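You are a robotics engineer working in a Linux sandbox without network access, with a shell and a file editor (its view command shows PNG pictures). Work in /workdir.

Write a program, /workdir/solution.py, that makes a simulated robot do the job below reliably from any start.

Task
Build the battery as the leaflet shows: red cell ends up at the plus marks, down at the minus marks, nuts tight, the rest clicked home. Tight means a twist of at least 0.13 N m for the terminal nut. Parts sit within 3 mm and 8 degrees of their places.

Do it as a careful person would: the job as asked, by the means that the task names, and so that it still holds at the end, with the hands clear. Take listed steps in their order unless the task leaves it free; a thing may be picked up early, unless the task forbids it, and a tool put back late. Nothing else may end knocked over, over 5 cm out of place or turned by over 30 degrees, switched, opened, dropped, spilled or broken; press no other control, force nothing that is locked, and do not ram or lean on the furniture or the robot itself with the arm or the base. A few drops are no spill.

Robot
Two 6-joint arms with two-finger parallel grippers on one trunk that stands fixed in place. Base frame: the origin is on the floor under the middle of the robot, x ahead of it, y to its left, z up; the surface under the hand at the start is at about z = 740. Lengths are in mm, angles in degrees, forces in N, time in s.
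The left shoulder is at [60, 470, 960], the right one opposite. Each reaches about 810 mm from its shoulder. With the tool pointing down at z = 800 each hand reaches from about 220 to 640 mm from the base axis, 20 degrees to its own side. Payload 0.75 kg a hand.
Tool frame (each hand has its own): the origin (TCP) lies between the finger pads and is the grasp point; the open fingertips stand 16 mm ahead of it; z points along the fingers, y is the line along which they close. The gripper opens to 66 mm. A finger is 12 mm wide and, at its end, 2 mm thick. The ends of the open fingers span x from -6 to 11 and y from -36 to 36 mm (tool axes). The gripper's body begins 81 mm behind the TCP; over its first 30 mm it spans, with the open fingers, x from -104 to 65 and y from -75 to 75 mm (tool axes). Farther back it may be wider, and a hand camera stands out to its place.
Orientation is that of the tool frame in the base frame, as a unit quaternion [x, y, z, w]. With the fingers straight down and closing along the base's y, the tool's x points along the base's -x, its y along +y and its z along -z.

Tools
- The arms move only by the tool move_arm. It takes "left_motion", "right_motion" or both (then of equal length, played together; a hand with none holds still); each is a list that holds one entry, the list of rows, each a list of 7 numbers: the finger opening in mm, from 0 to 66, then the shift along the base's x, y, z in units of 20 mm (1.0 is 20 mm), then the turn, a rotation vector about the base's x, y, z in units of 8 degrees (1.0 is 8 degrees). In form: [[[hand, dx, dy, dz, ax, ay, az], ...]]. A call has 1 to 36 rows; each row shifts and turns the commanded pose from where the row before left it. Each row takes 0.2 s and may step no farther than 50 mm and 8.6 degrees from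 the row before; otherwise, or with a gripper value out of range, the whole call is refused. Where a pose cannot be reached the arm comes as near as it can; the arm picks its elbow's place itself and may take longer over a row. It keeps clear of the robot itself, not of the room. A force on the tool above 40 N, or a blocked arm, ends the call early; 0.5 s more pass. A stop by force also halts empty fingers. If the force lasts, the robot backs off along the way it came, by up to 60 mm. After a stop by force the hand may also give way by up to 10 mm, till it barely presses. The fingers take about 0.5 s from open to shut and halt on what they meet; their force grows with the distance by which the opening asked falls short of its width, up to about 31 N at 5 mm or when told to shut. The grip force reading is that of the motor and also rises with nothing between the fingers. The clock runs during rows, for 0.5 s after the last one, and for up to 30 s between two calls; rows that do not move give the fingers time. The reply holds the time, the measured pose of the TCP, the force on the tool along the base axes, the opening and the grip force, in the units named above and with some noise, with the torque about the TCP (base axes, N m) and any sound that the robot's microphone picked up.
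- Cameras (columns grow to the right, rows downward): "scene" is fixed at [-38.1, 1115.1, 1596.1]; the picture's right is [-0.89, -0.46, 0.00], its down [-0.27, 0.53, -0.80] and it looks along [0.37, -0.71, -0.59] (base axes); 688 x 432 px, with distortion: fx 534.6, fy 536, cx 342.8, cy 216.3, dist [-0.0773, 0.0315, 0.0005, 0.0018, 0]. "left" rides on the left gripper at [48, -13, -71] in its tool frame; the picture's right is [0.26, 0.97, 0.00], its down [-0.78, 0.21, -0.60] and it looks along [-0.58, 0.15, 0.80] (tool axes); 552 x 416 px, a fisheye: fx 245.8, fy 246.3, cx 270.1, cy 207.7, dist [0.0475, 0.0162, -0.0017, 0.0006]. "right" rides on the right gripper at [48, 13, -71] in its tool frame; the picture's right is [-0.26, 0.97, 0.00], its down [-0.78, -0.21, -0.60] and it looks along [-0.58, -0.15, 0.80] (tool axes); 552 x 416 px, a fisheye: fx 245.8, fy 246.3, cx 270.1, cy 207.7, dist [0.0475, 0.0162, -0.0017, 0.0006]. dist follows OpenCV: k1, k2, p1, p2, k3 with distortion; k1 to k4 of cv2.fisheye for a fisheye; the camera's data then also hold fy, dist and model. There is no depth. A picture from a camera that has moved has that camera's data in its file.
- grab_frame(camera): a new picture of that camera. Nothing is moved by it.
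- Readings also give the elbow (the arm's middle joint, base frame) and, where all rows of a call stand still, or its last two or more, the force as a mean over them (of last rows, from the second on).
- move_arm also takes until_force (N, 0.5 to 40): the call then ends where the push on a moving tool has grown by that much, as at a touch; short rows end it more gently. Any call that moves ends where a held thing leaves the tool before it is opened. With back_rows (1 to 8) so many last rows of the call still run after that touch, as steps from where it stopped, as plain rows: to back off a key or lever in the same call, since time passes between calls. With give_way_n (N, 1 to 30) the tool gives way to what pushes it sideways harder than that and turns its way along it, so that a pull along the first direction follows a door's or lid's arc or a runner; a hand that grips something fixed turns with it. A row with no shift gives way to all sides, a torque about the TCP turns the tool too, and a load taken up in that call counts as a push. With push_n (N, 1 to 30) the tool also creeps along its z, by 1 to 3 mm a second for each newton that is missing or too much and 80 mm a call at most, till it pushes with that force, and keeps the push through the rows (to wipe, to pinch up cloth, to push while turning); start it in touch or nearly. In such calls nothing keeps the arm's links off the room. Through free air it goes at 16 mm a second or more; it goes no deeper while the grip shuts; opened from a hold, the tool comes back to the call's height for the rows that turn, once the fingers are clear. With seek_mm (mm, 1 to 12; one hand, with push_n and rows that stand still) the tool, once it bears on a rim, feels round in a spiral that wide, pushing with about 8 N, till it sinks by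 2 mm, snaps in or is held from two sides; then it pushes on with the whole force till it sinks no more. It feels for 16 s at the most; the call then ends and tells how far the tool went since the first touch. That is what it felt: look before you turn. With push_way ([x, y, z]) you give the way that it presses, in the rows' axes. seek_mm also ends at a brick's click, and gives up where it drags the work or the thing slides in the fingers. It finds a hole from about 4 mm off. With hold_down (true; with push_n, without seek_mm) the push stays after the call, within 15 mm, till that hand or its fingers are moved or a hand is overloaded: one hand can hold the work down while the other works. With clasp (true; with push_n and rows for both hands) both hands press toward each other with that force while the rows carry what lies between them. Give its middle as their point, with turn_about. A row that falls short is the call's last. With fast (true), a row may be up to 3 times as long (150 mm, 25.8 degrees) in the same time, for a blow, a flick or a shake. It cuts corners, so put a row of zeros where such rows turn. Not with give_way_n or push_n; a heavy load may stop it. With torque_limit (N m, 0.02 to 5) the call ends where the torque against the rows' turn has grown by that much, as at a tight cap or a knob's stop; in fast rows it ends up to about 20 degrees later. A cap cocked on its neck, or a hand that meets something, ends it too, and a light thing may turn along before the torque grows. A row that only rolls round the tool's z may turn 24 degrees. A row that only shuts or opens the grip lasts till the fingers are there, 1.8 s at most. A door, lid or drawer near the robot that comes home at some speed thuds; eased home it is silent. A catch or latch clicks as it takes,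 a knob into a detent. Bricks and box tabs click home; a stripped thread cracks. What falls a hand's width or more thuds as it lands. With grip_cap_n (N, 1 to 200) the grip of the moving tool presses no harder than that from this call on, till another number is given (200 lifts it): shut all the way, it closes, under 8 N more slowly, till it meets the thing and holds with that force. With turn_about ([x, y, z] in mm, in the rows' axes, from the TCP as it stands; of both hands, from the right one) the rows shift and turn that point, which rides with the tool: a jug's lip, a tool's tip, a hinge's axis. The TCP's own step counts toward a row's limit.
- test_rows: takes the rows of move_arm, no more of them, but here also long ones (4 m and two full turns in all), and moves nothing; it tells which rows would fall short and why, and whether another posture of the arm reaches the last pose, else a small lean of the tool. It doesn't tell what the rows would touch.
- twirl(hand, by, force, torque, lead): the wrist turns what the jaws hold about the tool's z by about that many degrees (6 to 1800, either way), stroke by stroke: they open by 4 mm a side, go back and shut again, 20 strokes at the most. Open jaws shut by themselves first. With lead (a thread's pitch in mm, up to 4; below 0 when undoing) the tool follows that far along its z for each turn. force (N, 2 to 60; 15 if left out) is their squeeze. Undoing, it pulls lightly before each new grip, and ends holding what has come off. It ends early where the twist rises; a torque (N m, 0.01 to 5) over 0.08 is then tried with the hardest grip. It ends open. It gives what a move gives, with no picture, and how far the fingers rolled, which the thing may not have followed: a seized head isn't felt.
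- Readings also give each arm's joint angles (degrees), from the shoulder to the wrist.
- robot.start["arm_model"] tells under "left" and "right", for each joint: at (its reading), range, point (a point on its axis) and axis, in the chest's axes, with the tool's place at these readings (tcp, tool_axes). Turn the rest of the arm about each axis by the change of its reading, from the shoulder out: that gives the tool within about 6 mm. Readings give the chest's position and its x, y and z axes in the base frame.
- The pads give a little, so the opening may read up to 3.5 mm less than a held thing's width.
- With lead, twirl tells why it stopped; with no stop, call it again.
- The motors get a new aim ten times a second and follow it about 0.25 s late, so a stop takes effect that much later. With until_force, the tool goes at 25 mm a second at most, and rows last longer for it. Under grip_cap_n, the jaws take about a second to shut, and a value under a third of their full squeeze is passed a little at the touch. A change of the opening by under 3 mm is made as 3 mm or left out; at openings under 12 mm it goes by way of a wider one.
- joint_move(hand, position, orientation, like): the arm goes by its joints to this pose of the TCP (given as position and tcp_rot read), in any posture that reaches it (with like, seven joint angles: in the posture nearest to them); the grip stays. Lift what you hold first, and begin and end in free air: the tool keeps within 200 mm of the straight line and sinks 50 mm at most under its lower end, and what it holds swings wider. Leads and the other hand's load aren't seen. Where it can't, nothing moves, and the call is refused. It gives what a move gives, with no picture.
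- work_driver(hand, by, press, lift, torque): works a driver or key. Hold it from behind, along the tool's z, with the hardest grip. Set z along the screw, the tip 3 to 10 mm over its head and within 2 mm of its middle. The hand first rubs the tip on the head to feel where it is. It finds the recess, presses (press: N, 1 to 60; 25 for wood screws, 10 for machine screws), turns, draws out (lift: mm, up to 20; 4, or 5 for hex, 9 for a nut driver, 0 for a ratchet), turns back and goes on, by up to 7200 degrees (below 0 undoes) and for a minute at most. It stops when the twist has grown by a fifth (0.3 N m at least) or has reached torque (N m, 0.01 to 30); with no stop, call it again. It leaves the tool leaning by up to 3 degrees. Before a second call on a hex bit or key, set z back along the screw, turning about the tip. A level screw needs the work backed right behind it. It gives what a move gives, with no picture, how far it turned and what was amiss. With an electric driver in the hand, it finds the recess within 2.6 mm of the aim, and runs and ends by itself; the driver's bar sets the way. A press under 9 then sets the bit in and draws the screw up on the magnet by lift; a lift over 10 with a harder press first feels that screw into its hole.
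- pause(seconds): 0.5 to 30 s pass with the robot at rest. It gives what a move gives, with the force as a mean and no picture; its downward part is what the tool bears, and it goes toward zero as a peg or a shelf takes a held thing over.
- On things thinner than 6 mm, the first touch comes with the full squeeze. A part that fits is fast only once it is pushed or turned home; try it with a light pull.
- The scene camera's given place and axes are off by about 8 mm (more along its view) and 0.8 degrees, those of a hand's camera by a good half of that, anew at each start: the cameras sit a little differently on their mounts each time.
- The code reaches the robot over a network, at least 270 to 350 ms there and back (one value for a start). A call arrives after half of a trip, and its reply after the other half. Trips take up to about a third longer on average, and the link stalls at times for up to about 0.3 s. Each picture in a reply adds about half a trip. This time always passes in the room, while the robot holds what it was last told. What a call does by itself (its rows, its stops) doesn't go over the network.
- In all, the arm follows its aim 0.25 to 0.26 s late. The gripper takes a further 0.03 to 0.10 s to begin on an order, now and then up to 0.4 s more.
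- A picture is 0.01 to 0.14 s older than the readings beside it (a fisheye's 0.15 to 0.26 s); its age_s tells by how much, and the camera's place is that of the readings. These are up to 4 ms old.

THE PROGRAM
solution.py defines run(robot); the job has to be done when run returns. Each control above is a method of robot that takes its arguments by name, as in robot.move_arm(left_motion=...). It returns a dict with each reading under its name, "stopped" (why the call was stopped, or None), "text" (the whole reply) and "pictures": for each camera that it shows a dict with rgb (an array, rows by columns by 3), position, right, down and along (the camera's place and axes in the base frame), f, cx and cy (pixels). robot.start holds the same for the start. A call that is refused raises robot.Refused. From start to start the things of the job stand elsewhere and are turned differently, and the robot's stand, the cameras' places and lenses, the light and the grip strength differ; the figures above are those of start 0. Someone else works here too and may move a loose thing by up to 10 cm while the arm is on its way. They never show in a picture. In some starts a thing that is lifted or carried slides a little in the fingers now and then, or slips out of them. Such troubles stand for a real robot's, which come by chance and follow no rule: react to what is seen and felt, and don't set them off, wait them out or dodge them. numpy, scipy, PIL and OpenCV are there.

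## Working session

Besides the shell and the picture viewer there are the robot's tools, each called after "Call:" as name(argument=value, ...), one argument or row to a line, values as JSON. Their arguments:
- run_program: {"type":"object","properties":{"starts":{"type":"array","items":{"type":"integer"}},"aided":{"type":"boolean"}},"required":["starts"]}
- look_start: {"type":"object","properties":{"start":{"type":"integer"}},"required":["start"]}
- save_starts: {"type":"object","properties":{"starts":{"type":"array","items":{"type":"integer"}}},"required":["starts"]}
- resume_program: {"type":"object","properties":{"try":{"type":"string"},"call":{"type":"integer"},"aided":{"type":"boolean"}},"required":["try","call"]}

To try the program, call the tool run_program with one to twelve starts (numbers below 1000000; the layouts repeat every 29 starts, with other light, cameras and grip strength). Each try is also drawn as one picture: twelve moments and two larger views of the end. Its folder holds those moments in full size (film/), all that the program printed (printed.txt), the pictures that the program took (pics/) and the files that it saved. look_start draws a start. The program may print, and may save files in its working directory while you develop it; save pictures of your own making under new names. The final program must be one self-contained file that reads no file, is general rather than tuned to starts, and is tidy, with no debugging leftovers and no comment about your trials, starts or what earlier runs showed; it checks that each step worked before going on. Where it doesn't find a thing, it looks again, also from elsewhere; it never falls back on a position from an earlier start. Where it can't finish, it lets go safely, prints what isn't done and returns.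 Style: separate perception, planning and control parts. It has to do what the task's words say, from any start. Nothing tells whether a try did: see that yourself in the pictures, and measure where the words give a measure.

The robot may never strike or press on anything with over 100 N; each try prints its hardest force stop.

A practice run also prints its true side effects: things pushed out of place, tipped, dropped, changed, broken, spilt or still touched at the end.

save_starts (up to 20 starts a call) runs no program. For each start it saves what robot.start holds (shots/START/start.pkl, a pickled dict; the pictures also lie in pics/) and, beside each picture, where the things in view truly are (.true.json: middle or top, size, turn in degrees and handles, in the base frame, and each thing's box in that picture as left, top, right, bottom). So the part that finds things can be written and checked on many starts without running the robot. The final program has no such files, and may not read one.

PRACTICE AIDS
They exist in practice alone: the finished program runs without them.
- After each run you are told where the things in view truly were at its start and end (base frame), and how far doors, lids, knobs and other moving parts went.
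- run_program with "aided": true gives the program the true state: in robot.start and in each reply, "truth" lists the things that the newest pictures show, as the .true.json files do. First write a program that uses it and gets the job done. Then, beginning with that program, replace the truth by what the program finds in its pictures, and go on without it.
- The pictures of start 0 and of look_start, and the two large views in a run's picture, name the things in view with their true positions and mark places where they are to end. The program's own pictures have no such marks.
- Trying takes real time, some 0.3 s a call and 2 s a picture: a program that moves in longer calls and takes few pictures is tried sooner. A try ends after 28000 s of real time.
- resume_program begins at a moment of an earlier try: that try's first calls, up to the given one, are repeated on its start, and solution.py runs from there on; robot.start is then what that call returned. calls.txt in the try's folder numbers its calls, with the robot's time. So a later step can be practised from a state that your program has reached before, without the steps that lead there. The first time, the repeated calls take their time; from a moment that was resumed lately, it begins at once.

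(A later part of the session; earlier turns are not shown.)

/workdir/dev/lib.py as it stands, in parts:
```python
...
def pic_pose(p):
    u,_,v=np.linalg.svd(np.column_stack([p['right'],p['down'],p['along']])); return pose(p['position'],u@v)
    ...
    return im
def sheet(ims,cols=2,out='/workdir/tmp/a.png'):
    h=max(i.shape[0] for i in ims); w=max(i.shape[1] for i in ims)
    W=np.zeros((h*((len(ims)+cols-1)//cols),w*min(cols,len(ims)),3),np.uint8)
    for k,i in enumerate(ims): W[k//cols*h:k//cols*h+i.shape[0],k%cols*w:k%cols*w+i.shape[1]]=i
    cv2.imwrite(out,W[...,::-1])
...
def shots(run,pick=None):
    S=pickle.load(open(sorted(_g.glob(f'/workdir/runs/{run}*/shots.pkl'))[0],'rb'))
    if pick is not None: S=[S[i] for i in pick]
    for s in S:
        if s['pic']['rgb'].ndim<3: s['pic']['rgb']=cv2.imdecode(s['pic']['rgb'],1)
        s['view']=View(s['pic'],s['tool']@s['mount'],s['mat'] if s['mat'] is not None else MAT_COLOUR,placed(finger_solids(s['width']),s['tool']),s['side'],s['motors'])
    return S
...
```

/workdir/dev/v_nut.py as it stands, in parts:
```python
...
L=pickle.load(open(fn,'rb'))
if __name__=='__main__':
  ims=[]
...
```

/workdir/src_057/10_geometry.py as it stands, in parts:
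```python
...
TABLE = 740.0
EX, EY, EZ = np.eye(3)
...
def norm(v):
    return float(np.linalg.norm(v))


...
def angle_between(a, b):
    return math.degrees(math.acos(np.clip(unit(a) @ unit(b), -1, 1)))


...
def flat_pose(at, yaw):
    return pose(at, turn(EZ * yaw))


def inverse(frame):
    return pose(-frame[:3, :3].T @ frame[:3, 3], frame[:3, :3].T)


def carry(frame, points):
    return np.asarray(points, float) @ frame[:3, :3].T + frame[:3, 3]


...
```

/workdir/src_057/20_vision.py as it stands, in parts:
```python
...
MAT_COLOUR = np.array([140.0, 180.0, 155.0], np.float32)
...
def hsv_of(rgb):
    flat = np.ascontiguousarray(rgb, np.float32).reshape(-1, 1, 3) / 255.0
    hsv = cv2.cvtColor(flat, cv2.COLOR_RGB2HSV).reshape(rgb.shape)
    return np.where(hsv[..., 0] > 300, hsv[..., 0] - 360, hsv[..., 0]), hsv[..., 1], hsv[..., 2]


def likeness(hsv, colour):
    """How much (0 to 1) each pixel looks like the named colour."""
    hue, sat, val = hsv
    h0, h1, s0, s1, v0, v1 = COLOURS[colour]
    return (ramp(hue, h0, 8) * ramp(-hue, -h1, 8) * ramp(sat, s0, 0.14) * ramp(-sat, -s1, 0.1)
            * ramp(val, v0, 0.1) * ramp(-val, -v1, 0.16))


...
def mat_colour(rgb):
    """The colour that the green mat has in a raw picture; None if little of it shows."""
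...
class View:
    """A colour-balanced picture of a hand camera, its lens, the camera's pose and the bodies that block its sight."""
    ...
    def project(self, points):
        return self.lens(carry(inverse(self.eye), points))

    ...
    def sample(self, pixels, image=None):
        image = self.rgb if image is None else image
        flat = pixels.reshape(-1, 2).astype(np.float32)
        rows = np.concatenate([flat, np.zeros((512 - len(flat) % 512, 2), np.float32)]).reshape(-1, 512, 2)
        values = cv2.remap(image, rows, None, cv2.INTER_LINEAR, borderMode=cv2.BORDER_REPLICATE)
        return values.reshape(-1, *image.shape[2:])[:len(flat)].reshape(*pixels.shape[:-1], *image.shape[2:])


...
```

Call:
run_program(
  starts=[128,129,130,131,132,133,134,135,136,137,138,139],
)

```text
start 128: the program ran to its end; ended at 2399 s after 1127 calls; force stops 0; side effects: none; picture: runs/057_start128/film.png
truly, at the start (base frame, mm): battery housing middle [350.0, 134.0, 786.0], turned 27.0 degrees; battery cell middle [444.0, 450.0, 779.0], turned -90.0 degrees; battery cell middle [444.0, 400.0, 779.0], turned -90.0 degrees; battery cell middle [456.0, 234.0, 775.0], turned -148.0 degrees; battery cell middle [380.0, 308.0, 775.0], turned 47.0 degrees; battery cell middle [558.0, 470.0, 775.0], turned 180.0 degrees; battery cell middle [496.0, 400.0, 779.0], turned -90.0 degrees; battery cell middle [609.0, 236.0, 775.0], turned 94.0 degrees; battery cell middle [522.0, 98.0, 775.0], turned 109.0 degrees; cell spacer middle [655.0, 461.0, 755.0], turned 42.0 degrees; copper contact disc middle [321.0, -66.0, 746.0], turned -78.0 degrees; copper contact disc middle [368.0, -204.0, 746.0], turned -157.0 degrees; terminal nut middle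 [472.0, 27.0, 747.0], turned 122.0 degrees; terminal nut middle [485.0, 9.0, 747.0], turned 35.0 degrees; battery cover middle [739.0, -232.0, 755.0], turned -16.0 degrees; balance board middle [523.0, -190.0, 762.0], turned -100.0 degrees
truly, at the end (base frame, mm): battery housing middle [298.0, 34.0, 786.0], turned 52.0 degrees; battery cell middle [292.0, 45.0, 779.0], turned 5.0 degrees; battery cell middle [243.0, -18.0, 779.0], turned -141.0 degrees; battery cell middle [258.0, 3.0, 779.0], turned 6.0 degrees; battery cell middle [275.0, 26.0, 779.0], turned -100.0 degrees; battery cell middle [311.0, 30.0, 779.0], turned 18.0 degrees; cell spacer middle [277.0, 7.0, 810.0], turned -128.0 degrees; battery cover middle [276.0, 7.0, 827.0], turned 53.0 degrees; balance board middle [334.0, 80.0, 787.0], turned 52.0 degrees; blade fuse middle [321.0, 63.0, 789.0], turned 53.0 degrees; socket cap middle [346.0, 97.0, 792.0], turned 52.0 degrees; cell holder middle [468.0, 375.0, 749.0], turned -89.0 degrees; spacer rest middle [619.0, 377.0, 746.0], turned -80.0 degrees; fittings holder middle [509.0, -119.0, 750.0], turned -100.0 degrees
Once more: the cell slipped out of the left hand.
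The battery is built.

start 129: the program ran to its end; ended at 2248 s after 1063 calls; force stops 0; side effects: none; picture: runs/057_start129/film.png
truly, at the start (base frame, mm): battery housing middle [487.0, 151.0, 786.0], turned -15.0 degrees; battery cell middle [260.0, 407.0, 775.0], turned -127.0 degrees; battery cell middle [336.0, 426.0, 775.0], turned -75.0 degrees; battery cell middle [354.0, 383.0, 775.0], turned 25.0 degrees; battery cell middle [341.0, 207.0, 775.0], turned 156.0 degrees; battery cell middle [455.0, 518.0, 775.0], turned -70.0 degrees; battery cell middle [496.0, 400.0, 779.0], turned -90.0 degrees; battery cell middle [496.0, 350.0, 779.0], turned -90.0 degrees; battery cell middle [485.0, 244.0, 775.0], turned 91.0 degrees; cell spacer middle [603.0, 419.0, 758.0], turned 129.0 degrees; copper contact disc middle [686.0, -263.0, 746.0], turned 156.0 degrees; copper contact disc middle [597.0, 52.0, 746.0], turned 113.0 degrees; terminal nut middle [361.0, -29.0, 747.0], turned -62.0 degrees; terminal nut middle [393.0, -74.0, 747.0], turned 52.0 degrees; battery cover middle [427.0, -308.0, 755.0], turned 174.0 degrees; balance board middle [535.0, -176.0, 762.0], turned -80.0 degrees
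truly, at the end (base frame, mm): battery housing middle [313.0, -5.0, 786.0], turned -43.0 degrees; battery cell middle [269.0, 20.0, 779.0], turned -143.0 degrees; battery cell middle [286.0, 38.0, 779.0], turned -103.0 degrees; battery cell middle [307.0, -17.0, 779.0], turned 63.0 degrees; battery cell middle [325.0, 1.0, 779.0], turned -22.0 degrees; battery cell middle [307.0, 19.0, 779.0], turned -162.0 degrees; battery cell middle [290.0, 1.0, 779.0], turned -105.0 degrees; battery cell middle [268.0, 55.0, 779.0], turned -164.0 degrees; battery cell middle [251.0, 37.0, 779.0], turned 90.0 degrees; cell spacer middle [288.0, 19.0, 810.0], turned 136.0 degrees; copper contact disc middle [308.0, 1.0, 819.0], turned 163.0 degrees; copper contact disc middle [269.0, 38.0, 819.0], turned 56.0 degrees; battery cover middle [288.0, 20.0, 827.0], turned -43.0 degrees; balance board middle [356.0, -45.0, 787.0], turned -44.0 degrees; blade fuse middle [341.0, -30.0, 789.0], turned -45.0 degrees; socket cap middle [371.0, -59.0, 792.0], turned 137.0 degrees
The battery is built.

start 130: the program ran to its end; ended at 2434 s after 1082 calls; force stops 0; side effects: none; picture: runs/057_start130/film.png
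truly, at the start (base frame, mm): battery housing middle [349.0, 144.0, 786.0], turned 99.0 degrees; battery cell middle [418.0, 548.0, 775.0], turned -27.0 degrees; battery cell middle [447.0, 394.0, 779.0], turned -89.0 degrees; battery cell middle [288.0, 313.0, 775.0], turned 118.0 degrees; battery cell middle [342.0, 305.0, 775.0], turned -171.0 degrees; battery cell middle [544.0, 568.0, 775.0], turned 150.0 degrees; battery cell middle [499.0, 394.0, 779.0], turned -89.0 degrees; battery cell middle [500.0, 344.0, 779.0], turned -89.0 degrees; battery cell middle [501.0, 294.0, 779.0], turned -89.0 degrees; cell spacer middle [602.0, 88.0, 746.0], turned 33.0 degrees; copper contact disc middle [477.0, 146.0, 746.0], turned 39.0 degrees; copper contact disc middle [594.0, -243.0, 746.0], turned -65.0 degrees; terminal nut middle [474.0, -44.0, 747.0], turned 175.0 degrees; terminal nut middle [367.0, -96.0, 747.0], turned -126.0 degrees; battery cover middle [689.0, -164.0, 755.0], turned 104.0 degrees; balance board middle [497.0, -218.0, 762.0], turned -90.0 degrees
truly, at the end (base frame, mm): battery housing middle [283.0, -34.0, 786.0], turned -79.0 degrees; battery cell middle [296.0, -36.0, 779.0], turned -7.0 degrees; battery cell middle [256.0, 37.0, 779.0], turned 86.0 degrees; battery cell middle [271.0, -41.0, 779.0], turned 159.0 degrees; cell spacer middle [276.0, 0.0, 810.0], turned -79.0 degrees; battery cover middle [276.0, 0.0, 827.0], turned 100.0 degrees; balance board middle [294.0, -91.0, 787.0], turned -80.0 degrees; blade fuse middle [290.0, -71.0, 789.0], turned -81.0 degrees; socket cap middle [298.0, -112.0, 792.0], turned -79.0 degrees; cell holder middle [472.0, 370.0, 749.0], turned -89.0 degrees; spacer rest middle [590.0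, 355.0, 746.0], turned -90.0 degrees; fittings holder middle [469.0, -150.0, 750.0], turned -91.0 degrees
Once more: the cover is no longer where it was.
Once more: something is in the way at the cover.
Once more: the cover did not go home.
The battery is built.

start 131: the program ran to its end; ended at 2163 s after 1072 calls; force stops 0; side effects: none; picture: runs/057_start131/film.png
truly, at the start (base frame, mm): battery housing middle [358.0, 31.0, 786.0], turned 178.0 degrees; battery cell middle [357.0, 368.0, 775.0], turned -41.0 degrees; battery cell middle [452.0, 305.0, 779.0], turned -90.0 degrees; battery cell middle [339.0, 206.0, 775.0], turned 10.0 degrees; battery cell middle [356.0, 161.0, 775.0], turned 47.0 degrees; battery cell middle [483.0, 424.0, 775.0], turned -54.0 degrees; battery cell middle [504.0, 304.0, 779.0], turned -90.0 degrees; battery cell middle [504.0, 254.0, 779.0], turned -90.0 degrees; battery cell middle [517.0, 154.0, 775.0], turned -96.0 degrees; cell spacer middle [650.0, 341.0, 746.0], turned 124.0 degrees; copper contact disc middle [625.0, -388.0, 746.0], turned -88.0 degrees; copper contact disc middle [375.0, -282.0, 746.0], turned -149.0 degrees; terminal nut middle [342.0, -160.0, 747.0], turned -105.0 degrees; terminal nut middle [363.0, -216.0, 747.0], turned 80.0 degrees; battery cover middle [535.0, 47.0, 755.0], turned -110.0 degrees; balance board middle [525.0, -310.0, 762.0], turned -96.0 degrees
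truly, at the end (base frame, mm): battery housing middle [322.0, -24.0, 786.0], turned -44.0 degrees; battery cell middle [334.0, -18.0, 779.0], turned 38.0 degrees; battery cell middle [277.0, 37.0, 779.0], turned -49.0 degrees; battery cell middle [259.0, 18.0, 779.0], turned 61.0 degrees; battery cell middle [316.0, -36.0, 779.0], turned 2.0 degrees; cell spacer middle [297.0, 0.0, 810.0], turned 136.0 degrees; battery cover middle [297.0, 0.0, 827.0], turned -44.0 degrees; balance board middle [364.0, -64.0, 787.0], turned -44.0 degrees; blade fuse middle [349.0, -49.0, 789.0], turned -44.0 degrees; socket cap middle [379.0, -78.0, 792.0], turned -44.0 degrees; cell holder middle [476.0, 280.0, 749.0], turned -90.0 degrees; fittings holder middle [504.0, -240.0, 750.0], turned -97.0 degrees; spacer rest middle [590.0, 255.0, 746.0], turned -90.0 degrees
Once more: the disc is no longer where it was.
Once more: something is in the way at the fuse.
The battery is built.

start 132: the program ran to its end; ended at 2622 s after 1169 calls; force stops 0; side effects: none; picture: runs/057_start132/film.png
truly, at the start (base frame, mm): battery housing middle [567.0, 33.0, 786.0], turned -47.0 degrees; battery cell middle [408.0, 406.0, 775.0], turned -172.0 degrees; battery cell middle [290.0, 313.0, 775.0], turned 70.0 degrees; battery cell middle [341.0, 195.0, 775.0], turned 140.0 degrees; battery cell middle [371.0, 139.0, 775.0], turned 165.0 degrees; battery cell middle [460.0, 414.0, 775.0], turned 132.0 degrees; battery cell middle [496.0, 300.0, 779.0], turned -90.0 degrees; battery cell middle [496.0, 250.0, 779.0], turned -90.0 degrees; battery cell middle [426.0, 140.0, 775.0], turned -83.0 degrees; cell spacer middle [604.0, 339.0, 755.0],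 turned 22.0 degrees; copper contact disc middle [380.0, 18.0, 746.0], turned 42.0 degrees; copper contact disc middle [636.0, -378.0, 746.0], turned -6.0 degrees; terminal nut middle [387.0, -66.0, 747.0], turned -167.0 degrees; terminal nut middle [354.0, -194.0, 747.0], turned 127.0 degrees; battery cover middle [636.0, -220.0, 755.0], turned -87.0 degrees; balance board middle [544.0, -230.0, 762.0], turned -86.0 degrees
truly, at the end (base frame, mm): battery housing middle [283.0, -31.0, 786.0], turned -78.0 degrees; battery cell middle [296.0, -33.0, 779.0], turned 142.0 degrees; battery cell middle [271.0, -39.0, 779.0], turned -63.0 degrees; cell spacer middle [276.0, 4.0, 810.0], turned -78.0 degrees; battery cover middle [276.0, 4.0, 827.0], turned -78.0 degrees; balance board middle [295.0, -87.0, 787.0], turned -78.0 degrees; blade fuse middle [291.0, -67.0, 789.0], turned -79.0 degrees; socket cap middle [300.0, -108.0, 792.0], turned -78.0 degrees; cell holder middle [469.0, 275.0, 749.0], turned -90.0 degrees; fittings holder middle [511.0, -165.0, 750.0], turned -87.0 degrees; spacer rest middle [590.0, 255.0, 746.0], turned -90.0 degrees
Once more: the cover is no longer where it was.
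Once more: no cover was found within reach.
Once more: something is in the way at the cover.
The battery is built.

start 133: the program ran to its end; ended at 2008 s after 978 calls; force stops 0; side effects: none; picture: runs/057_start133/film.png
truly, at the start (base frame, mm): battery housing middle [526.0, -2.0, 786.0], turned -107.0 degrees; battery cell middle [444.0, 350.0, 779.0], turned -90.0 degrees; battery cell middle [318.0, 200.0, 775.0], turned 44.0 degrees; battery cell middle [444.0, 250.0, 779.0], turned -90.0 degrees; battery cell middle [443.0, 112.0, 775.0], turned 92.0 degrees; battery cell middle [621.0, 355.0, 775.0], turned -48.0 degrees; battery cell middle [496.0, 300.0, 779.0], turned -90.0 degrees; battery cell middle [496.0, 250.0, 779.0], turned -90.0 degrees; battery cell middle [427.0, 67.0, 775.0], turned -92.0 degrees; cell spacer middle [301.0, 134.0, 746.0], turned 3.0 degrees; copper contact disc middle [332.0, 2.0, 746.0], turned 26.0 degrees; copper contact disc middle [365.0, -322.0, 746.0], turned 109.0 degrees; terminal nut middle [467.0, -169.0, 761.0], turned -75.0 degrees; terminal nut middle [521.0, -235.0, 761.0], turned -18.0 degrees; battery cover middle [325.0, -155.0, 755.0], turned -166.0 degrees; balance board middle [561.0, -285.0, 762.0], turned -75.0 degrees
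truly, at the end (base frame, mm): battery housing middle [325.0, -11.0, 786.0], turned -43.0 degrees; battery cell middle [320.0, -23.0, 779.0], turned -163.0 degrees; battery cell middle [301.0, -6.0, 779.0], turned -58.0 degrees; battery cell middle [280.0, 14.0, 779.0], turned 153.0 degrees; battery cell middle [279.0, 49.0, 779.0], turned 32.0 degrees; battery cell middle [337.0, -4.0, 779.0], turned 50.0 degrees; battery cell middle [298.0, 32.0, 779.0], turned -81.0 degrees; battery cell middle [319.0, 13.0, 779.0], turned -156.0 degrees; battery cell middle [262.0, 31.0, 779.0], turned -76.0 degrees; cell spacer middle [300.0, 13.0, 810.0], turned -43.0 degrees; copper contact disc middle [280.0, 32.0, 819.0], turned -27.0 degrees; terminal nut middle [280.0, 32.0, 832.0], turned -42.0 degrees; terminal nut middle [319.0, -5.0, 832.0], turned 9.0 degrees; battery cover middle [300.0, 14.0, 827.0], turned -43.0 degrees; balance board middle [368.0, -50.0, 787.0], turned -43.0 degrees; blade fuse middle [353.0, -35.0, 789.0], turned -44.0 degrees
Once more: the housing slipped out of the right hand.
Once more: the disc has swung in the fingers.
The battery is built.

start 134: the program ran to its end; ended at 2219 s after 1009 calls; force stops 0; side effects: none; picture: runs/057_start134/film.png
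truly, at the start (base frame, mm): battery housing middle [525.0, 92.0, 786.0], turned -157.0 degrees; battery cell middle [310.0, 407.0, 775.0], turned 78.0 degrees; battery cell middle [482.0, 406.0, 779.0], turned -97.0 degrees; battery cell middle [528.0, 237.0, 775.0], turned 91.0 degrees; battery cell middle [378.0, 117.0, 775.0], turned -104.0 degrees; battery cell middle [540.0, 449.0, 779.0], turned -97.0 degrees; battery cell middle [534.0, 400.0, 779.0], turned -97.0 degrees; battery cell middle [528.0, 350.0, 779.0], turned -97.0 degrees; battery cell middle [522.0, 301.0, 779.0], turned -97.0 degrees; cell spacer middle [668.0, 250.0, 753.0], turned 95.0 degrees; copper contact disc middle [515.0, -132.0, 759.0], turned -45.0 degrees; copper contact disc middle [604.0, -333.0, 746.0], turned -23.0 degrees; terminal nut middle [453.0, -86.0, 747.0], turned -160.0 degrees; terminal nut middle [397.0, -143.0, 747.0], turned 13.0 degrees; battery cover middle [687.0, -190.0, 755.0], turned -178.0 degrees; balance board middle [549.0, -194.0, 762.0], turned -89.0 degrees
truly, at the end (base frame, mm): battery housing middle [314.0, -10.0, 786.0], turned -43.0 degrees; battery cell middle [326.0, -3.0, 779.0], turned -76.0 degrees; battery cell middle [268.0, 51.0, 779.0], turned 33.0 degrees; battery cell middle [287.0, 34.0, 779.0], turned 100.0 degrees; battery cell middle [308.0, -22.0, 779.0], turned -156.0 degrees; battery cell middle [307.0, 14.0, 779.0], turned 177.0 degrees; cell spacer middle [288.0, 14.0, 810.0], turned -44.0 degrees; battery cover middle [288.0, 14.0, 827.0], turned -44.0 degrees; balance board middle [356.0, -49.0, 787.0], turned -43.0 degrees; blade fuse middle [341.0, -34.0, 789.0], turned -44.0 degrees; socket cap middle [371.0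, -63.0, 792.0], turned 137.0 degrees; cell holder middle [505.0, 378.0, 749.0], turned -97.0 degrees; spacer rest middle [640.0, 355.0, 746.0], turned -90.0 degrees; fittings holder middle [519.0, -128.0, 750.0], turned -89.0 degrees
Once more: the disc is no longer where it was.
The battery is built.

start 135: the program ran to its end; ended at 2351 s after 1155 calls; force stops 0; side effects: none; picture: runs/057_start135/film.png
truly, at the start (base frame, mm): battery housing middle [320.0, 21.0, 786.0], turned -171.0 degrees; battery cell middle [230.0, 344.0, 775.0], turned -54.0 degrees; battery cell middle [344.0, 250.0, 775.0], turned -168.0 degrees; battery cell middle [348.0, 130.0, 775.0], turned -74.0 degrees; battery cell middle [506.0, -17.0, 775.0], turned -142.0 degrees; battery cell middle [504.0, 346.0, 779.0], turned -90.0 degrees; battery cell middle [504.0, 296.0, 779.0], turned -90.0 degrees; battery cell middle [504.0, 246.0, 779.0], turned -90.0 degrees; battery cell middle [504.0, 196.0, 779.0], turned -90.0 degrees; cell spacer middle [603.0, 33.0, 746.0], turned 66.0 degrees; copper contact disc middle [566.0, -464.0, 746.0], turned -6.0 degrees; copper contact disc middle [244.0, -89.0, 746.0], turned -132.0 degrees; terminal nut middle [441.0, -138.0, 761.0], turned -29.0 degrees; terminal nut middle [397.0, -251.0, 747.0], turned 151.0 degrees; battery cover middle [598.0, -118.0, 755.0], turned -59.0 degrees; balance board middle [494.0, -292.0, 762.0], turned -86.0 degrees
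truly, at the end (base frame, mm): battery housing middle [312.0, 0.0, 786.0], turned -39.0 degrees; battery cell middle [246.0, 38.0, 779.0], turned -57.0 degrees; battery cell middle [288.0, 3.0, 779.0], turned -152.0 degrees; battery cell middle [308.0, -13.0, 779.0], turned -159.0 degrees; battery cell middle [265.0, 22.0, 779.0], turned -177.0 degrees; cell spacer middle [285.0, 22.0, 810.0], turned 141.0 degrees; battery cover middle [285.0, 22.0, 827.0], turned -39.0 degrees; balance board middle [357.0, -36.0, 787.0], turned -40.0 degrees; blade fuse middle [341.0, -22.0, 789.0], turned -39.0 degrees; socket cap middle [374.0, -49.0, 792.0], turned 142.0 degrees; cell holder middle [475.0, 272.0, 749.0], turned -90.0 degrees; fittings holder middle [461.0, -227.0, 750.0], turned -86.0 degrees; spacer rest middle [590.0, 255.0, 746.0], turned -90.0 degrees
The battery is built.

start 136: the program ran to its end; ended at 2741 s after 1324 calls; force stops 0; side effects: none; picture: runs/057_start136/film.png
truly, at the start (base frame, mm): battery housing middle [364.0, 79.0, 786.0], turned 136.0 degrees; battery cell middle [444.0, 350.0, 779.0], turned -90.0 degrees; battery cell middle [444.0, 300.0, 779.0], turned -90.0 degrees; battery cell middle [386.0, 262.0, 775.0], turned 13.0 degrees; battery cell middle [444.0, 200.0, 779.0], turned -90.0 degrees; battery cell middle [621.0, 416.0, 775.0], turned -38.0 degrees; battery cell middle [496.0, 300.0, 779.0], turned -90.0 degrees; battery cell middle [496.0, 250.0, 779.0], turned -90.0 degrees; battery cell middle [595.0, 44.0, 775.0], turned -45.0 degrees; cell spacer middle [610.0, 258.0, 757.0], turned 167.0 degrees; copper contact disc middle [340.0, -384.0, 746.0], turned -6.0 degrees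; copper contact disc middle [327.0, -215.0, 746.0], turned -68.0 degrees; terminal nut middle [458.0, -127.0, 750.0], turned 154.0 degrees; terminal nut middle [478.0, -220.0, 761.0], turned 40.0 degrees; battery cover middle [609.0, -35.0, 755.0], turned 17.0 degrees; balance board middle [504.0, -298.0, 762.0], turned -110.0 degrees
truly, at the end (base frame, mm): battery housing middle [315.0, 2.0, 786.0], turned 37.0 degrees; battery cell middle [306.0, -21.0, 779.0], turned 13.0 degrees; battery cell middle [263.0, -53.0, 779.0], turned 8.0 degrees; battery cell middle [283.0, -38.0, 779.0], turned 112.0 degrees; battery cell middle [326.0, -5.0, 779.0], turned 8.0 degrees; cell spacer middle [287.0, -19.0, 810.0], turned 37.0 degrees; battery cover middle [287.0, -19.0, 827.0], turned 37.0 degrees; balance board middle [362.0, 37.0, 787.0], turned -144.0 degrees; blade fuse middle [345.0, 24.0, 789.0], turned 35.0 degrees; socket cap middle [379.0, 49.0, 792.0], turned -144.0 degrees; cell holder middle [468.0, 276.0, 749.0], turned -90.0 degrees; fittings holder middle [499.0, -226.0, 750.0], turned -110.0 degrees; spacer rest middle [594.0, 236.0, 746.0], turned -118.0 degrees
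Once more: the disc has swung in the fingers.
Once more: the nut slipped out of the right hand.
Once more: the nut is no longer where it was.
Once more: something is in the way at the fuse.
Once more: something is in the way at the cap.
The battery is built.

start 137: the program ran to its end; ended at 2301 s after 1108 calls; force stops 0; side effects: none; picture: runs/057_start137/film.png
truly, at the start (base frame, mm): battery housing middle [570.0, -20.0, 786.0], turned 133.0 degrees; battery cell middle [427.0, 376.0, 775.0], turned 45.0 degrees; battery cell middle [444.0, 250.0, 779.0], turned -90.0 degrees; battery cell middle [350.0, 245.0, 775.0], turned 115.0 degrees; battery cell middle [380.0, 109.0, 775.0], turned 107.0 degrees; battery cell middle [691.0, 327.0, 775.0], turned -30.0 degrees; battery cell middle [496.0, 250.0, 779.0], turned -90.0 degrees; battery cell middle [496.0, 200.0, 779.0], turned -90.0 degrees; battery cell middle [582.0, 117.0, 775.0], turned 123.0 degrees; cell spacer middle [341.0, 1.0, 746.0], turned -123.0 degrees; copper contact disc middle [468.0, -459.0, 746.0], turned 172.0 degrees; copper contact disc middle [582.0, -197.0, 746.0], turned -71.0 degrees; terminal nut middle [407.0, -119.0, 747.0], turned 157.0 degrees; terminal nut middle [470.0, -147.0, 747.0], turned -30.0 degrees; battery cover middle [733.0, -428.0, 755.0], turned 51.0 degrees; balance board middle [500.0, -357.0, 762.0], turned -90.0 degrees
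truly, at the end (base frame, mm): battery housing middle [291.0, -29.0, 786.0], turned -83.0 degrees; battery cell middle [303.0, -33.0, 779.0], turned -11.0 degrees; battery cell middle [278.0, -35.0, 779.0], turned -39.0 degrees; cell spacer middle [286.0, 5.0, 810.0], turned -84.0 degrees; battery cover middle [286.0, 5.0, 827.0], turned 96.0 degrees; balance board middle [298.0, -87.0, 787.0], turned 97.0 degrees; blade fuse middle [295.0, -66.0, 789.0], turned -84.0 degrees; socket cap middle [300.0, -108.0, 792.0], turned -83.0 degrees; fittings holder middle [472.0, -289.0, 750.0], turned -91.0 degrees; cell holder middle [470.0, 225.0, 749.0], turned -90.0 degrees; spacer rest middle [590.0, 205.0, 746.0], turned -90.0 degrees
The battery is built.

start 138: the program ran to its end; ended at 2110 s after 1027 calls; force stops 0; side effects: none; picture: runs/057_start138/film.png
truly, at the start (base frame, mm): battery housing middle [412.0, 47.0, 786.0], turned 111.0 degrees; battery cell middle [444.0, 350.0, 779.0], turned -90.0 degrees; battery cell middle [444.0, 300.0, 779.0], turned -90.0 degrees; battery cell middle [345.0, 247.0, 775.0], turned 151.0 degrees; battery cell middle [312.0, 178.0, 775.0], turned -94.0 degrees; battery cell middle [581.0, 366.0, 775.0], turned 144.0 degrees; battery cell middle [496.0, 300.0, 779.0], turned -90.0 degrees; battery cell middle [496.0, 250.0, 779.0], turned -90.0 degrees; battery cell middle [496.0, 200.0, 779.0], turned -90.0 degrees; cell spacer middle [689.0, 288.0, 759.0], turned 157.0 degrees; copper contact disc middle [477.0, -198.0, 753.0], turned 114.0 degrees; copper contact disc middle [487.0, -102.0, 746.0], turned 8.0 degrees; terminal nut middle [400.0, -258.0, 761.0], turned -163.0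 degrees; terminal nut middle [345.0, -290.0, 761.0], turned 3.0 degrees; battery cover middle [587.0, -22.0, 755.0], turned -90.0 degrees; balance board middle [415.0, -332.0, 762.0], turned -98.0 degrees
truly, at the end (base frame, mm): battery housing middle [320.0, -12.0, 786.0], turned -39.0 degrees; battery cell middle [290.0, 28.0, 779.0], turned 94.0 degrees; battery cell middle [273.0, 10.0, 779.0], turned 153.0 degrees; battery cell middle [254.0, 26.0, 779.0], turned 169.0 degrees; battery cell middle [271.0, 45.0, 779.0], turned -151.0 degrees; battery cell middle [332.0, -6.0, 779.0], turned -112.0 degrees; battery cell middle [313.0, 11.0, 779.0], turned -162.0 degrees; battery cell middle [296.0, -8.0, 779.0], turned 153.0 degrees; battery cell middle [315.0, -25.0, 779.0], turned -160.0 degrees; cell spacer middle [293.0, 10.0, 810.0], turned 140.0 degrees; copper contact disc middle [314.0, -7.0, 819.0], turned -165.0 degrees; copper contact disc middle [272.0, 27.0, 819.0], turned -54.0 degrees; battery cover middle [293.0, 10.0, 827.0], turned -40.0 degrees; balance board middle [365.0, -49.0, 787.0], turned -40.0 degrees; blade fuse middle [349.0, -35.0, 789.0], turned -40.0 degrees; socket cap middle [381.0, -62.0, 792.0], turned -40.0 degrees
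The battery is built.

start 139: the program ran to its end; ended at 2274 s after 1092 calls; force stops 0; side effects: none; picture: runs/057_start139/film.png
truly, at the start (base frame, mm): battery housing middle [555.0, -2.0, 786.0], turned -173.0 degrees; battery cell middle [460.0, 431.0, 775.0], turned 93.0 degrees; battery cell middle [287.0, 232.0, 775.0], turned -91.0 degrees; battery cell middle [297.0, 191.0, 775.0], turned 69.0 degrees; battery cell middle [439.0, 82.0, 775.0], turned 63.0 degrees; battery cell middle [496.0, 350.0, 779.0], turned -90.0 degrees; battery cell middle [496.0, 300.0, 779.0], turned -90.0 degrees; battery cell middle [496.0, 250.0, 779.0], turned -90.0 degrees; battery cell middle [369.0, 72.0, 775.0], turned -97.0 degrees; cell spacer middle [591.0, 223.0, 758.0], turned 104.0 degrees; copper contact disc middle [406.0, -377.0, 746.0], turned 165.0 degrees; copper contact disc middle [341.0, -66.0, 746.0], turned -153.0 degrees; terminal nut middle [371.0, -245.0, 747.0], turned 23.0 degrees; terminal nut middle [452.0, -256.0, 761.0], turned -178.0 degrees; battery cover middle [679.0, -252.0, 755.0], turned 138.0 degrees; balance board middle [507.0, -282.0, 762.0], turned -92.0 degrees
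truly, at the end (base frame, mm): battery housing middle [293.0, -29.0, 786.0], turned -72.0 degrees; battery cell middle [307.0, -29.0, 779.0], turned -120.0 degrees; battery cell middle [299.0, -5.0, 779.0], turned -162.0 degrees; battery cell middle [259.0, 39.0, 779.0], turned 48.0 degrees; battery cell middle [283.0, -37.0, 779.0], turned 167.0 degrees; battery cell middle [290.0, 21.0, 779.0], turned 60.0 degrees; battery cell middle [283.0, 46.0, 779.0], turned -150.0 degrees; cell spacer middle [283.0, 5.0, 810.0], turned 107.0 degrees; battery cover middle [283.0, 5.0, 827.0], turned -73.0 degrees; balance board middle [311.0, -84.0, 787.0], turned -73.0 degrees; blade fuse middle [305.0, -64.0, 789.0], turned -74.0 degrees; socket cap middle [318.0, -104.0, 792.0], turned -72.0 degrees; cell holder middle [466.0, 276.0, 749.0], turned -89.0 degrees; fittings holder middle [482.0, -214.0, 750.0], turned -92.0 degrees; spacer rest middle [607.0, 160.0, 746.0], turned -90.0 degrees
Once more: the cell slipped out of the left hand.
Once more: the cell slipped out of the left hand.
Once more: the cap is no longer where it was.
The battery is built.
```

View /workdir/runs/057_start136/film.png

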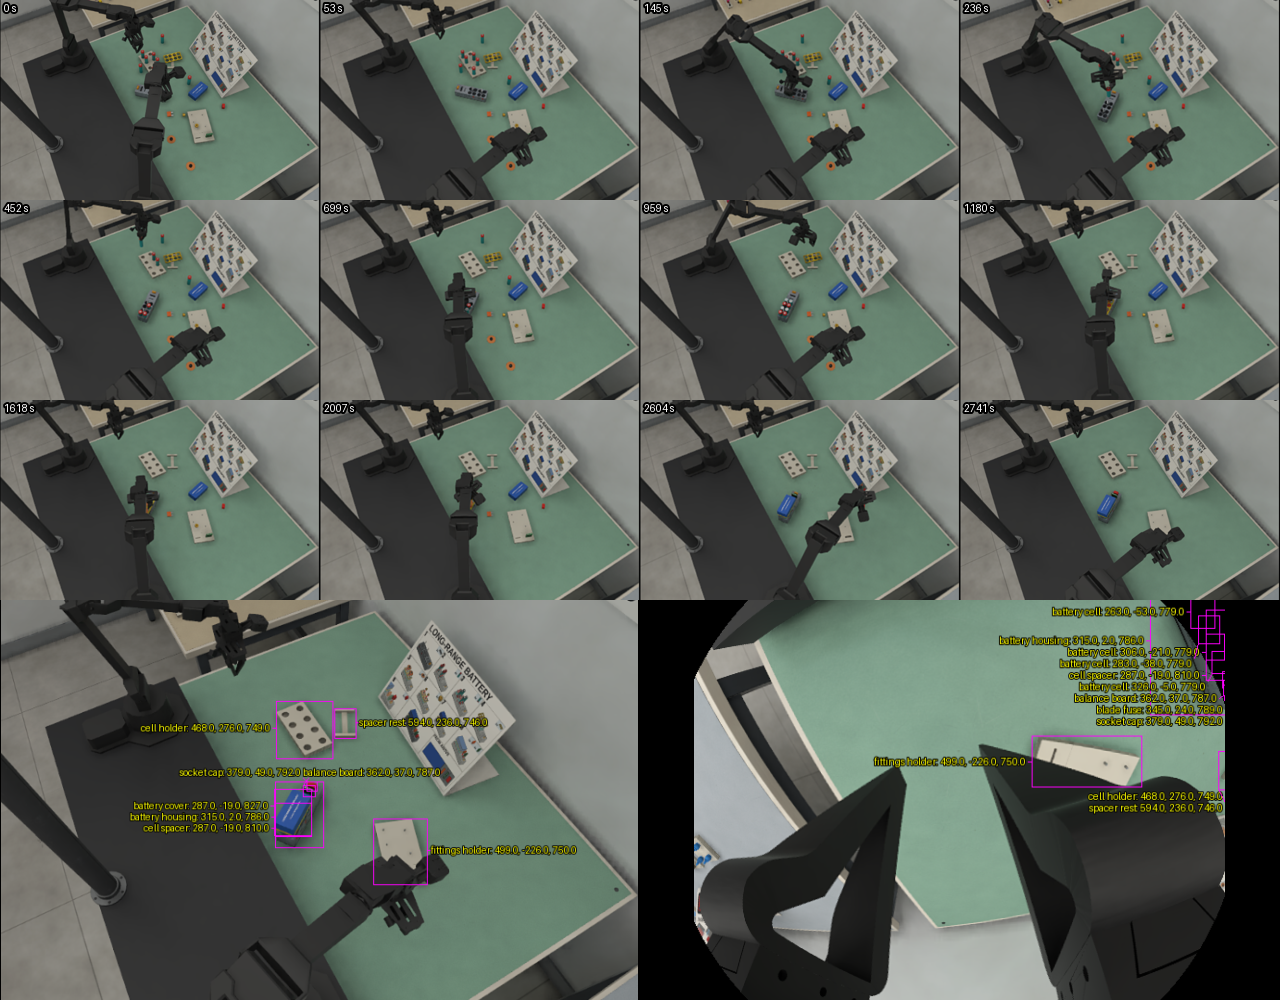

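```bash
cd /workdir; ls runs/057_start136 runs/057_start136/film; ls runs/057_start136/pics | wc -l; ls runs/057_start136/pics | head -8; cat runs/057_start136/printed.txt
```

```text
runs/057_start136:
calls.txt
film
film.png
pics
printed.txt
solution.py

runs/057_start136/film:
00_0s.png
01_53s.png
02_145s.png
03_236s.png
04_452s.png
05_699s.png
06_959s.png
07_1180s.png
08_1618s.png
09_2007s.png
10_2604s.png
11_2741s.png
676
000_left.json
000_left.png
000_right.json
000_right.png
000_scene.json
000_scene.png
008_right.json
008_right.png
Once more: the disc has swung in the fingers.
Once more: the nut slipped out of the right hand.
Once more: the nut is no longer where it was.
Once more: something is in the way at the fuse.
Once more: something is in the way at the cap.
The battery is built.
```

Call:
save_starts(
  starts=[128,136,139],
)

```text
shots/128: start.pkl, pics/000_scene.true.json, pics/000_right.true.json, pics/000_left.true.json
shots/136: start.pkl, pics/000_scene.true.json, pics/000_right.true.json, pics/000_left.true.json
shots/139: start.pkl, pics/000_scene.true.json, pics/000_right.true.json, pics/000_left.true.json
```

```bash
cd /workdir; for s in 128 136 139; do for f in shots/$s/pics/*true.json; do python - <<EOF
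import json
d=json.load(open('$f'))
d=d if isinstance(d,list) else d.get('things',d)
for t in d:
    if 'rest' in t['name'] or 'holder' in t['name']: print($s,'$f'[-22:],t['name'],t['centre'],t['yaw'])
EOF
done; done
```

```text
(no output)
```

```bash
cd /workdir; ls shots/136/pics; head -c 600 shots/136/pics/000_scene.true.json; grep -l "spacer rest" shots/1[23]?/pics/*true.json; cd dev; python - <<'EOF'
import pickle,glob,numpy as np
# holders' true poses through the aided runs: first and last sighting
for d in sorted(glob.glob('/workdir/runs/04[48]_start*')+glob.glob('/workdir/runs/053_start*')):
    try: S=pickle.load(open(d+'/shots.pkl','rb'))
    except Exception as e: continue
    out=[]
    for name in ('spacer rest','cell holder','fittings holder','leaflet'):
        T=[(s['n'],t) for s in S for t in (s['truth'] or []) if name in t['name']]
        if not T: continue
        a=T[0][1]; ch=[]
        last=a
        for n,t in T:
            dd=np.linalg.norm(np.array(t['centre'])-last['centre']); dy=(t['yaw']-last['yaw']+180)%360-180
            if dd>3 or abs(dy)>3: ch.append('#%d %dmm %+d'%(n,dd,dy)); last=t
        if ch: out.append(name+': '+', '.join(ch))
    print(d[-12:],'; '.join(out))
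EOF
```

```text
000_left.json
000_left.png
000_left.true.json
000_right.json
000_right.png
000_right.true.json
000_scene.json
000_scene.png
000_scene.true.json
{"time_s": 0.0, "things": [{"name": "battery housing", "centre": [364.0, 79.0, 786.0], "size": [182.0, 55.0, 92.0], "yaw": 136.0, "tilt": 0, "foot_top_z": [740.0, 832.0], "box": [290, 181, 358, 221]}, {"name": "battery cell", "centre": [444.0, 350.0, 779.0], "size": [21.0, 21.0, 70.0], "yaw": -90.0, "tilt": 0, "foot_top_z": [744.0, 814.0], "box": [303, 108, 311, 127]}, {"name": "battery cell", "centre": [444.0, 300.0, 779.0], "size": [21.0, 21.0, 70.0], "yaw": -90.0, "tilt": 0, "foot_top_z": [744.0, 814.0], "box": [311, 119, 319, 138]}, {"name": "battery cell", "centre": [386.0, 262.0, 775.0],/044_start58 
/044_start59 
/044_start60 
/044_start61 
/044_start64 
/044_start65 
/044_start66 
/044_start67 
/044_start69 
/044_start82 
/044_start85 
/044_start86 
048_start100 
048_start101 
048_start102 
048_start103 
048_start105 
048_start107 
048_start108 
048_start109 
048_start110 
/048_start91 
/048_start97 
/048_start99 
053_start116 
053_start117 
053_start118 
053_start119 
053_start120 
053_start121 
053_start122 
053_start123 
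053_start124 
053_start125 
053_start126 
053_start127 
```

```bash
cd /workdir; python - <<'EOF'
import cv2,glob,numpy as np
rows=[]
for s,box in ((136,(270,70,400,170)),(128,(240,50,370,150)),(139,(280,70,410,170))):
    F=sorted(glob.glob(f'runs/057_start{s}/film/*.png')); ims=[]
    for f in (F[1],F[5],F[6],F[7],F[11]):
        im=cv2.imread(f); x0,y0,x1,y1=box; c=cv2.resize(im[y0:y1,x0:x1],None,fx=2.4,fy=2.4,interpolation=cv2.INTER_CUBIC)
        cv2.putText(c,f'{s} '+f.split('/')[-1],(3,14),0,0.5,(0,0,255),1); ims.append(c)
    rows.append(np.hstack(ims))
print(im.shape); cv2.imwrite('tmp/a.png',np.vstack(rows))
EOF
```

```text
(400, 640, 3)
```

View /workdir/tmp/a.png

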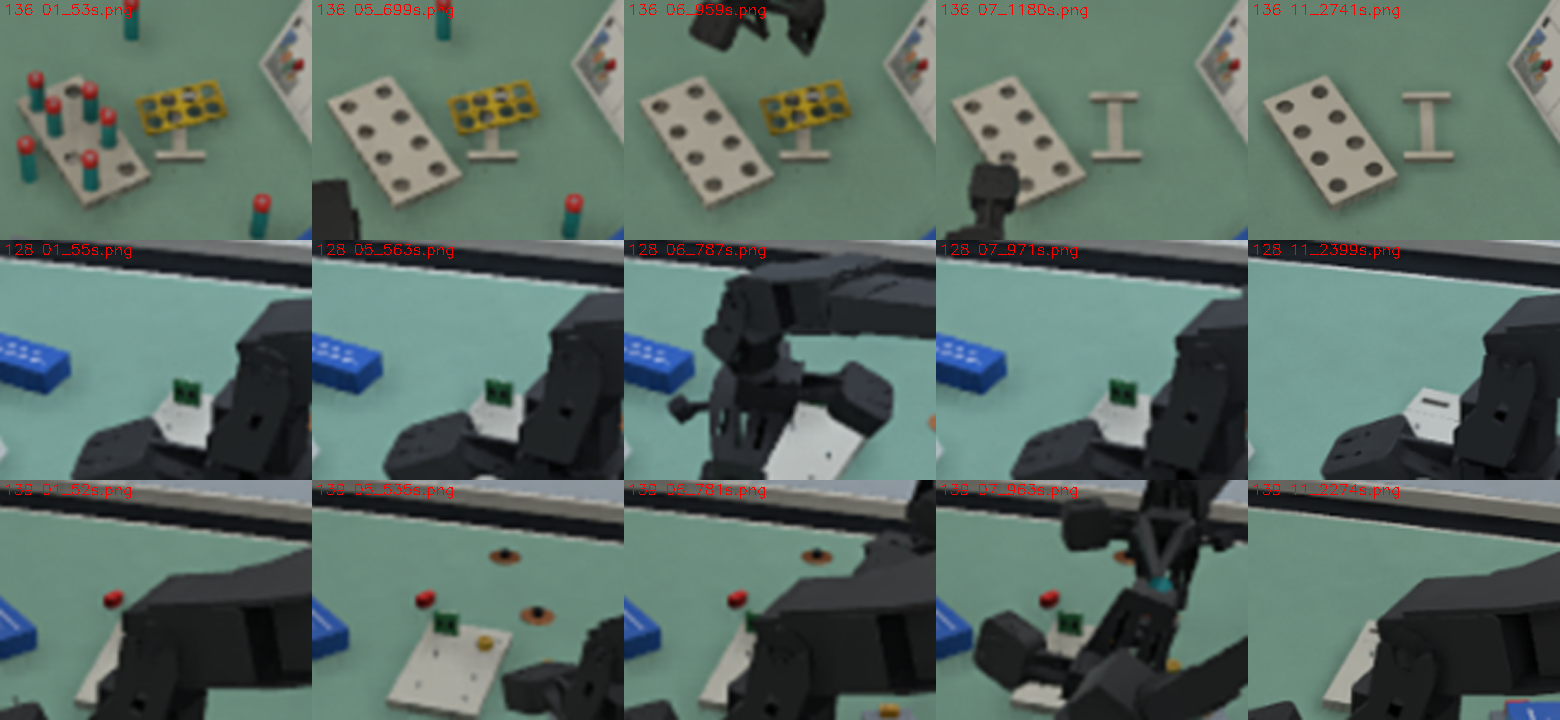

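```bash
cd /workdir/dev; cat > v_final.py <<'EOF'
"""sheets for checking un-aided runs: the cells before the spacer, the nuts before the cover, the end"""
from lib import *
import glob,os
def views(d):
    for f in sorted(glob.glob(d+'/pics/*.json'),key=lambda f:int(os.path.basename(f).split('_')[0])):
        if 'scene' in f or 'true' in f: continue
        p=json.load(open(f)); p=p.get('camera',p) if isinstance(p.get('camera'),dict) else p
        yield f,p
def best(d,H):
    out={}
    for f,p in views(d):
        E=pic_pose(p); mid=carry(H,[-20,0,70]); q=carry(inverse(E),mid)
        if angle_between(q,EZ)>38 or not 110<norm(q)<300: continue
        rgb=cv2.imread(f[:-5]+'.png')[...,::-1]; mat=mat_colour(rgb)
        v=View(dict(p,rgb=rgb),E,MAT_COLOUR if mat is None else mat)
        def share(col,xs,z):
            P=carry(H,[(x,y,z) for x in np.linspace(*xs,30) for y in np.linspace(-26,26,14)]); return float((likeness(hsv_of(v.sample(v.project(P))),col)>.5).mean())
        n=int(os.path.basename(f).split('_')[0]); c=v.project(mid)
        out.setdefault('all',[]).append(dict(n=n,rgb=v.rgb,c=c,r=norm(q),red=share('red',(-88,18),74),yel=share('yellow',(-88,18),71),blue=share('blue',(-88,18),102),ora=share('orange',(-88,18),76),dark=share('dark',(-88,88),74)))
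    return out['all']
def crop(s,tag):
    h=int(1.05*245*100/s['r']); im=cv2.getRectSubPix(np.clip(s['rgb'],0,255).astype(np.uint8),(2*h,2*h),tuple(map(float,s['c'])))
    im=cv2.resize(im,(300,300),interpolation=cv2.INTER_CUBIC); cv2.putText(im,'%s #%d'%(tag,s['n']),(3,14),0,.5,(255,255,0),1); return im
if __name__=='__main__':
    pickle.dump({a.split(':')[0]:best('/workdir/runs/'+a.split(':')[0],flat_pose([*map(float,a.split(':')[1:3]),TABLE],float(a.split(':')[3]))) for a in sys.argv[1:]},open('/workdir/tmp/v.pkl','wb'))
EOF
cat ../runs/057_start136/pics/008_right.json | head -c 700; echo; time python v_final.py 057_start128:298:34:52 057_start129:313:-5:-43 057_start130:283:-34:-79 057_start131:322:-24:-44 057_start132:283:-31:-78 057_start133:325:-11:-43 057_start134:314:-10:-43 057_start135:312:0:-39 057_start136:315:2:37 057_start137:291:-29:-83 057_start138:320:-12:-39 057_start139:293:-29:-72
cat > v_sheet.py <<'EOF'
from v_final import *
D=pickle.load(open('/workdir/tmp/v.pkl','rb')); A=[];B=[];C=[]
for k,S in D.items():
    i=next(i for i,s in enumerate(S) if s['yel']>.12 and s['red']>0 and max(t['red'] for t in S[:i+1])>.15)
    cand=[s for s in S[max(i-8,0):i]]; A.append(crop(max(cand,key=lambda s:-s['dark']-3*s['yel']+.004*s['n']),k[-3:]))
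    j=next(j for j,s in enumerate(S) if s['blue']>.3 and j>i+10)
    B.append(crop(max(S[j-5:j],key=lambda s:s['ora']-s['blue']),k[-3:])); C.append(crop(S[-1],k[-3:]))
sheet(A,4,'/workdir/tmp/a.png'); sheet(B,4,'/workdir/tmp/b.png'); sheet(C,4,'/workdir/tmp/c.png')
EOF
python v_sheet.py
```

```text
{"position": [282.6, -388.5, 1044.4], "right": [0.2544, 0.9671, -0.0031], "down": [0.7772, -0.2025, 0.5959], "along": [0.5756, -0.154, -0.8031], "f": 245.8, "cx": 270.1, "cy": 207.7, "fy": 246.3, "dist": [0.0475, 0.0162, -0.0017, 0.0006], "model": "fisheye", "age_s": 0.232}bash: 13440 Killed                     python v_final.py 057_start128:298:34:52 057_start129:313:-5:-43 057_start130:283:-34:-79 057_start131:322:-24:-44 057_start132:283:-31:-78 057_start133:325:-11:-43 057_start134:314:-10:-43 057_start135:312:0:-39 057_start136:315:2:37 057_start137:291:-29:-83 057_start138:320:-12:-39 057_start139:293:-29:-72

real	6m31.989s
user	0m20.555s
sys	2m23.270s
Traceback (most recent call last):
  File "/workdir/dev/v_sheet.py", line 2, in <module>
    D=pickle.load(open('/workdir/tmp/v.pkl','rb')); A=[];B=[];C=[]
                  ~~~~^^^^^^^^^^^^^^^^^^^^^^^^^^^
FileNotFoundError: [Errno 2] No such file or directory: '/workdir/tmp/v.pkl'
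```

```bash
cd /workdir/dev; free -m; sed -i "s/out.setdefault('all',\[\]).append(dict(n=n,rgb=v.rgb,/out.setdefault('all',[]).append(dict(n=n,f=f[:-5]+'.png',/; s/np.clip(s\['rgb'\],0,255).astype(np.uint8)/np.ascontiguousarray(cv2.imread(s['f'])[...,::-1])/" v_final.py; time python v_final.py 057_start128:298:34:52 057_start129:313:-5:-43 057_start130:283:-34:-79 057_start131:322:-24:-44 057_start132:283:-31:-78 057_start133:325:-11:-43 057_start134:314:-10:-43 057_start135:312:0:-39 057_start136:315:2:37 057_start137:291:-29:-83 057_start138:320:-12:-39 057_start139:293:-29:-72 && python v_sheet.py
```

```text
               total        used        free      shared  buff/cache   available
Mem:            3984         370        3557          13         287        3614
Swap:              0           0           0
real	0m28.257s
user	0m24.312s
sys	0m2.458s
```

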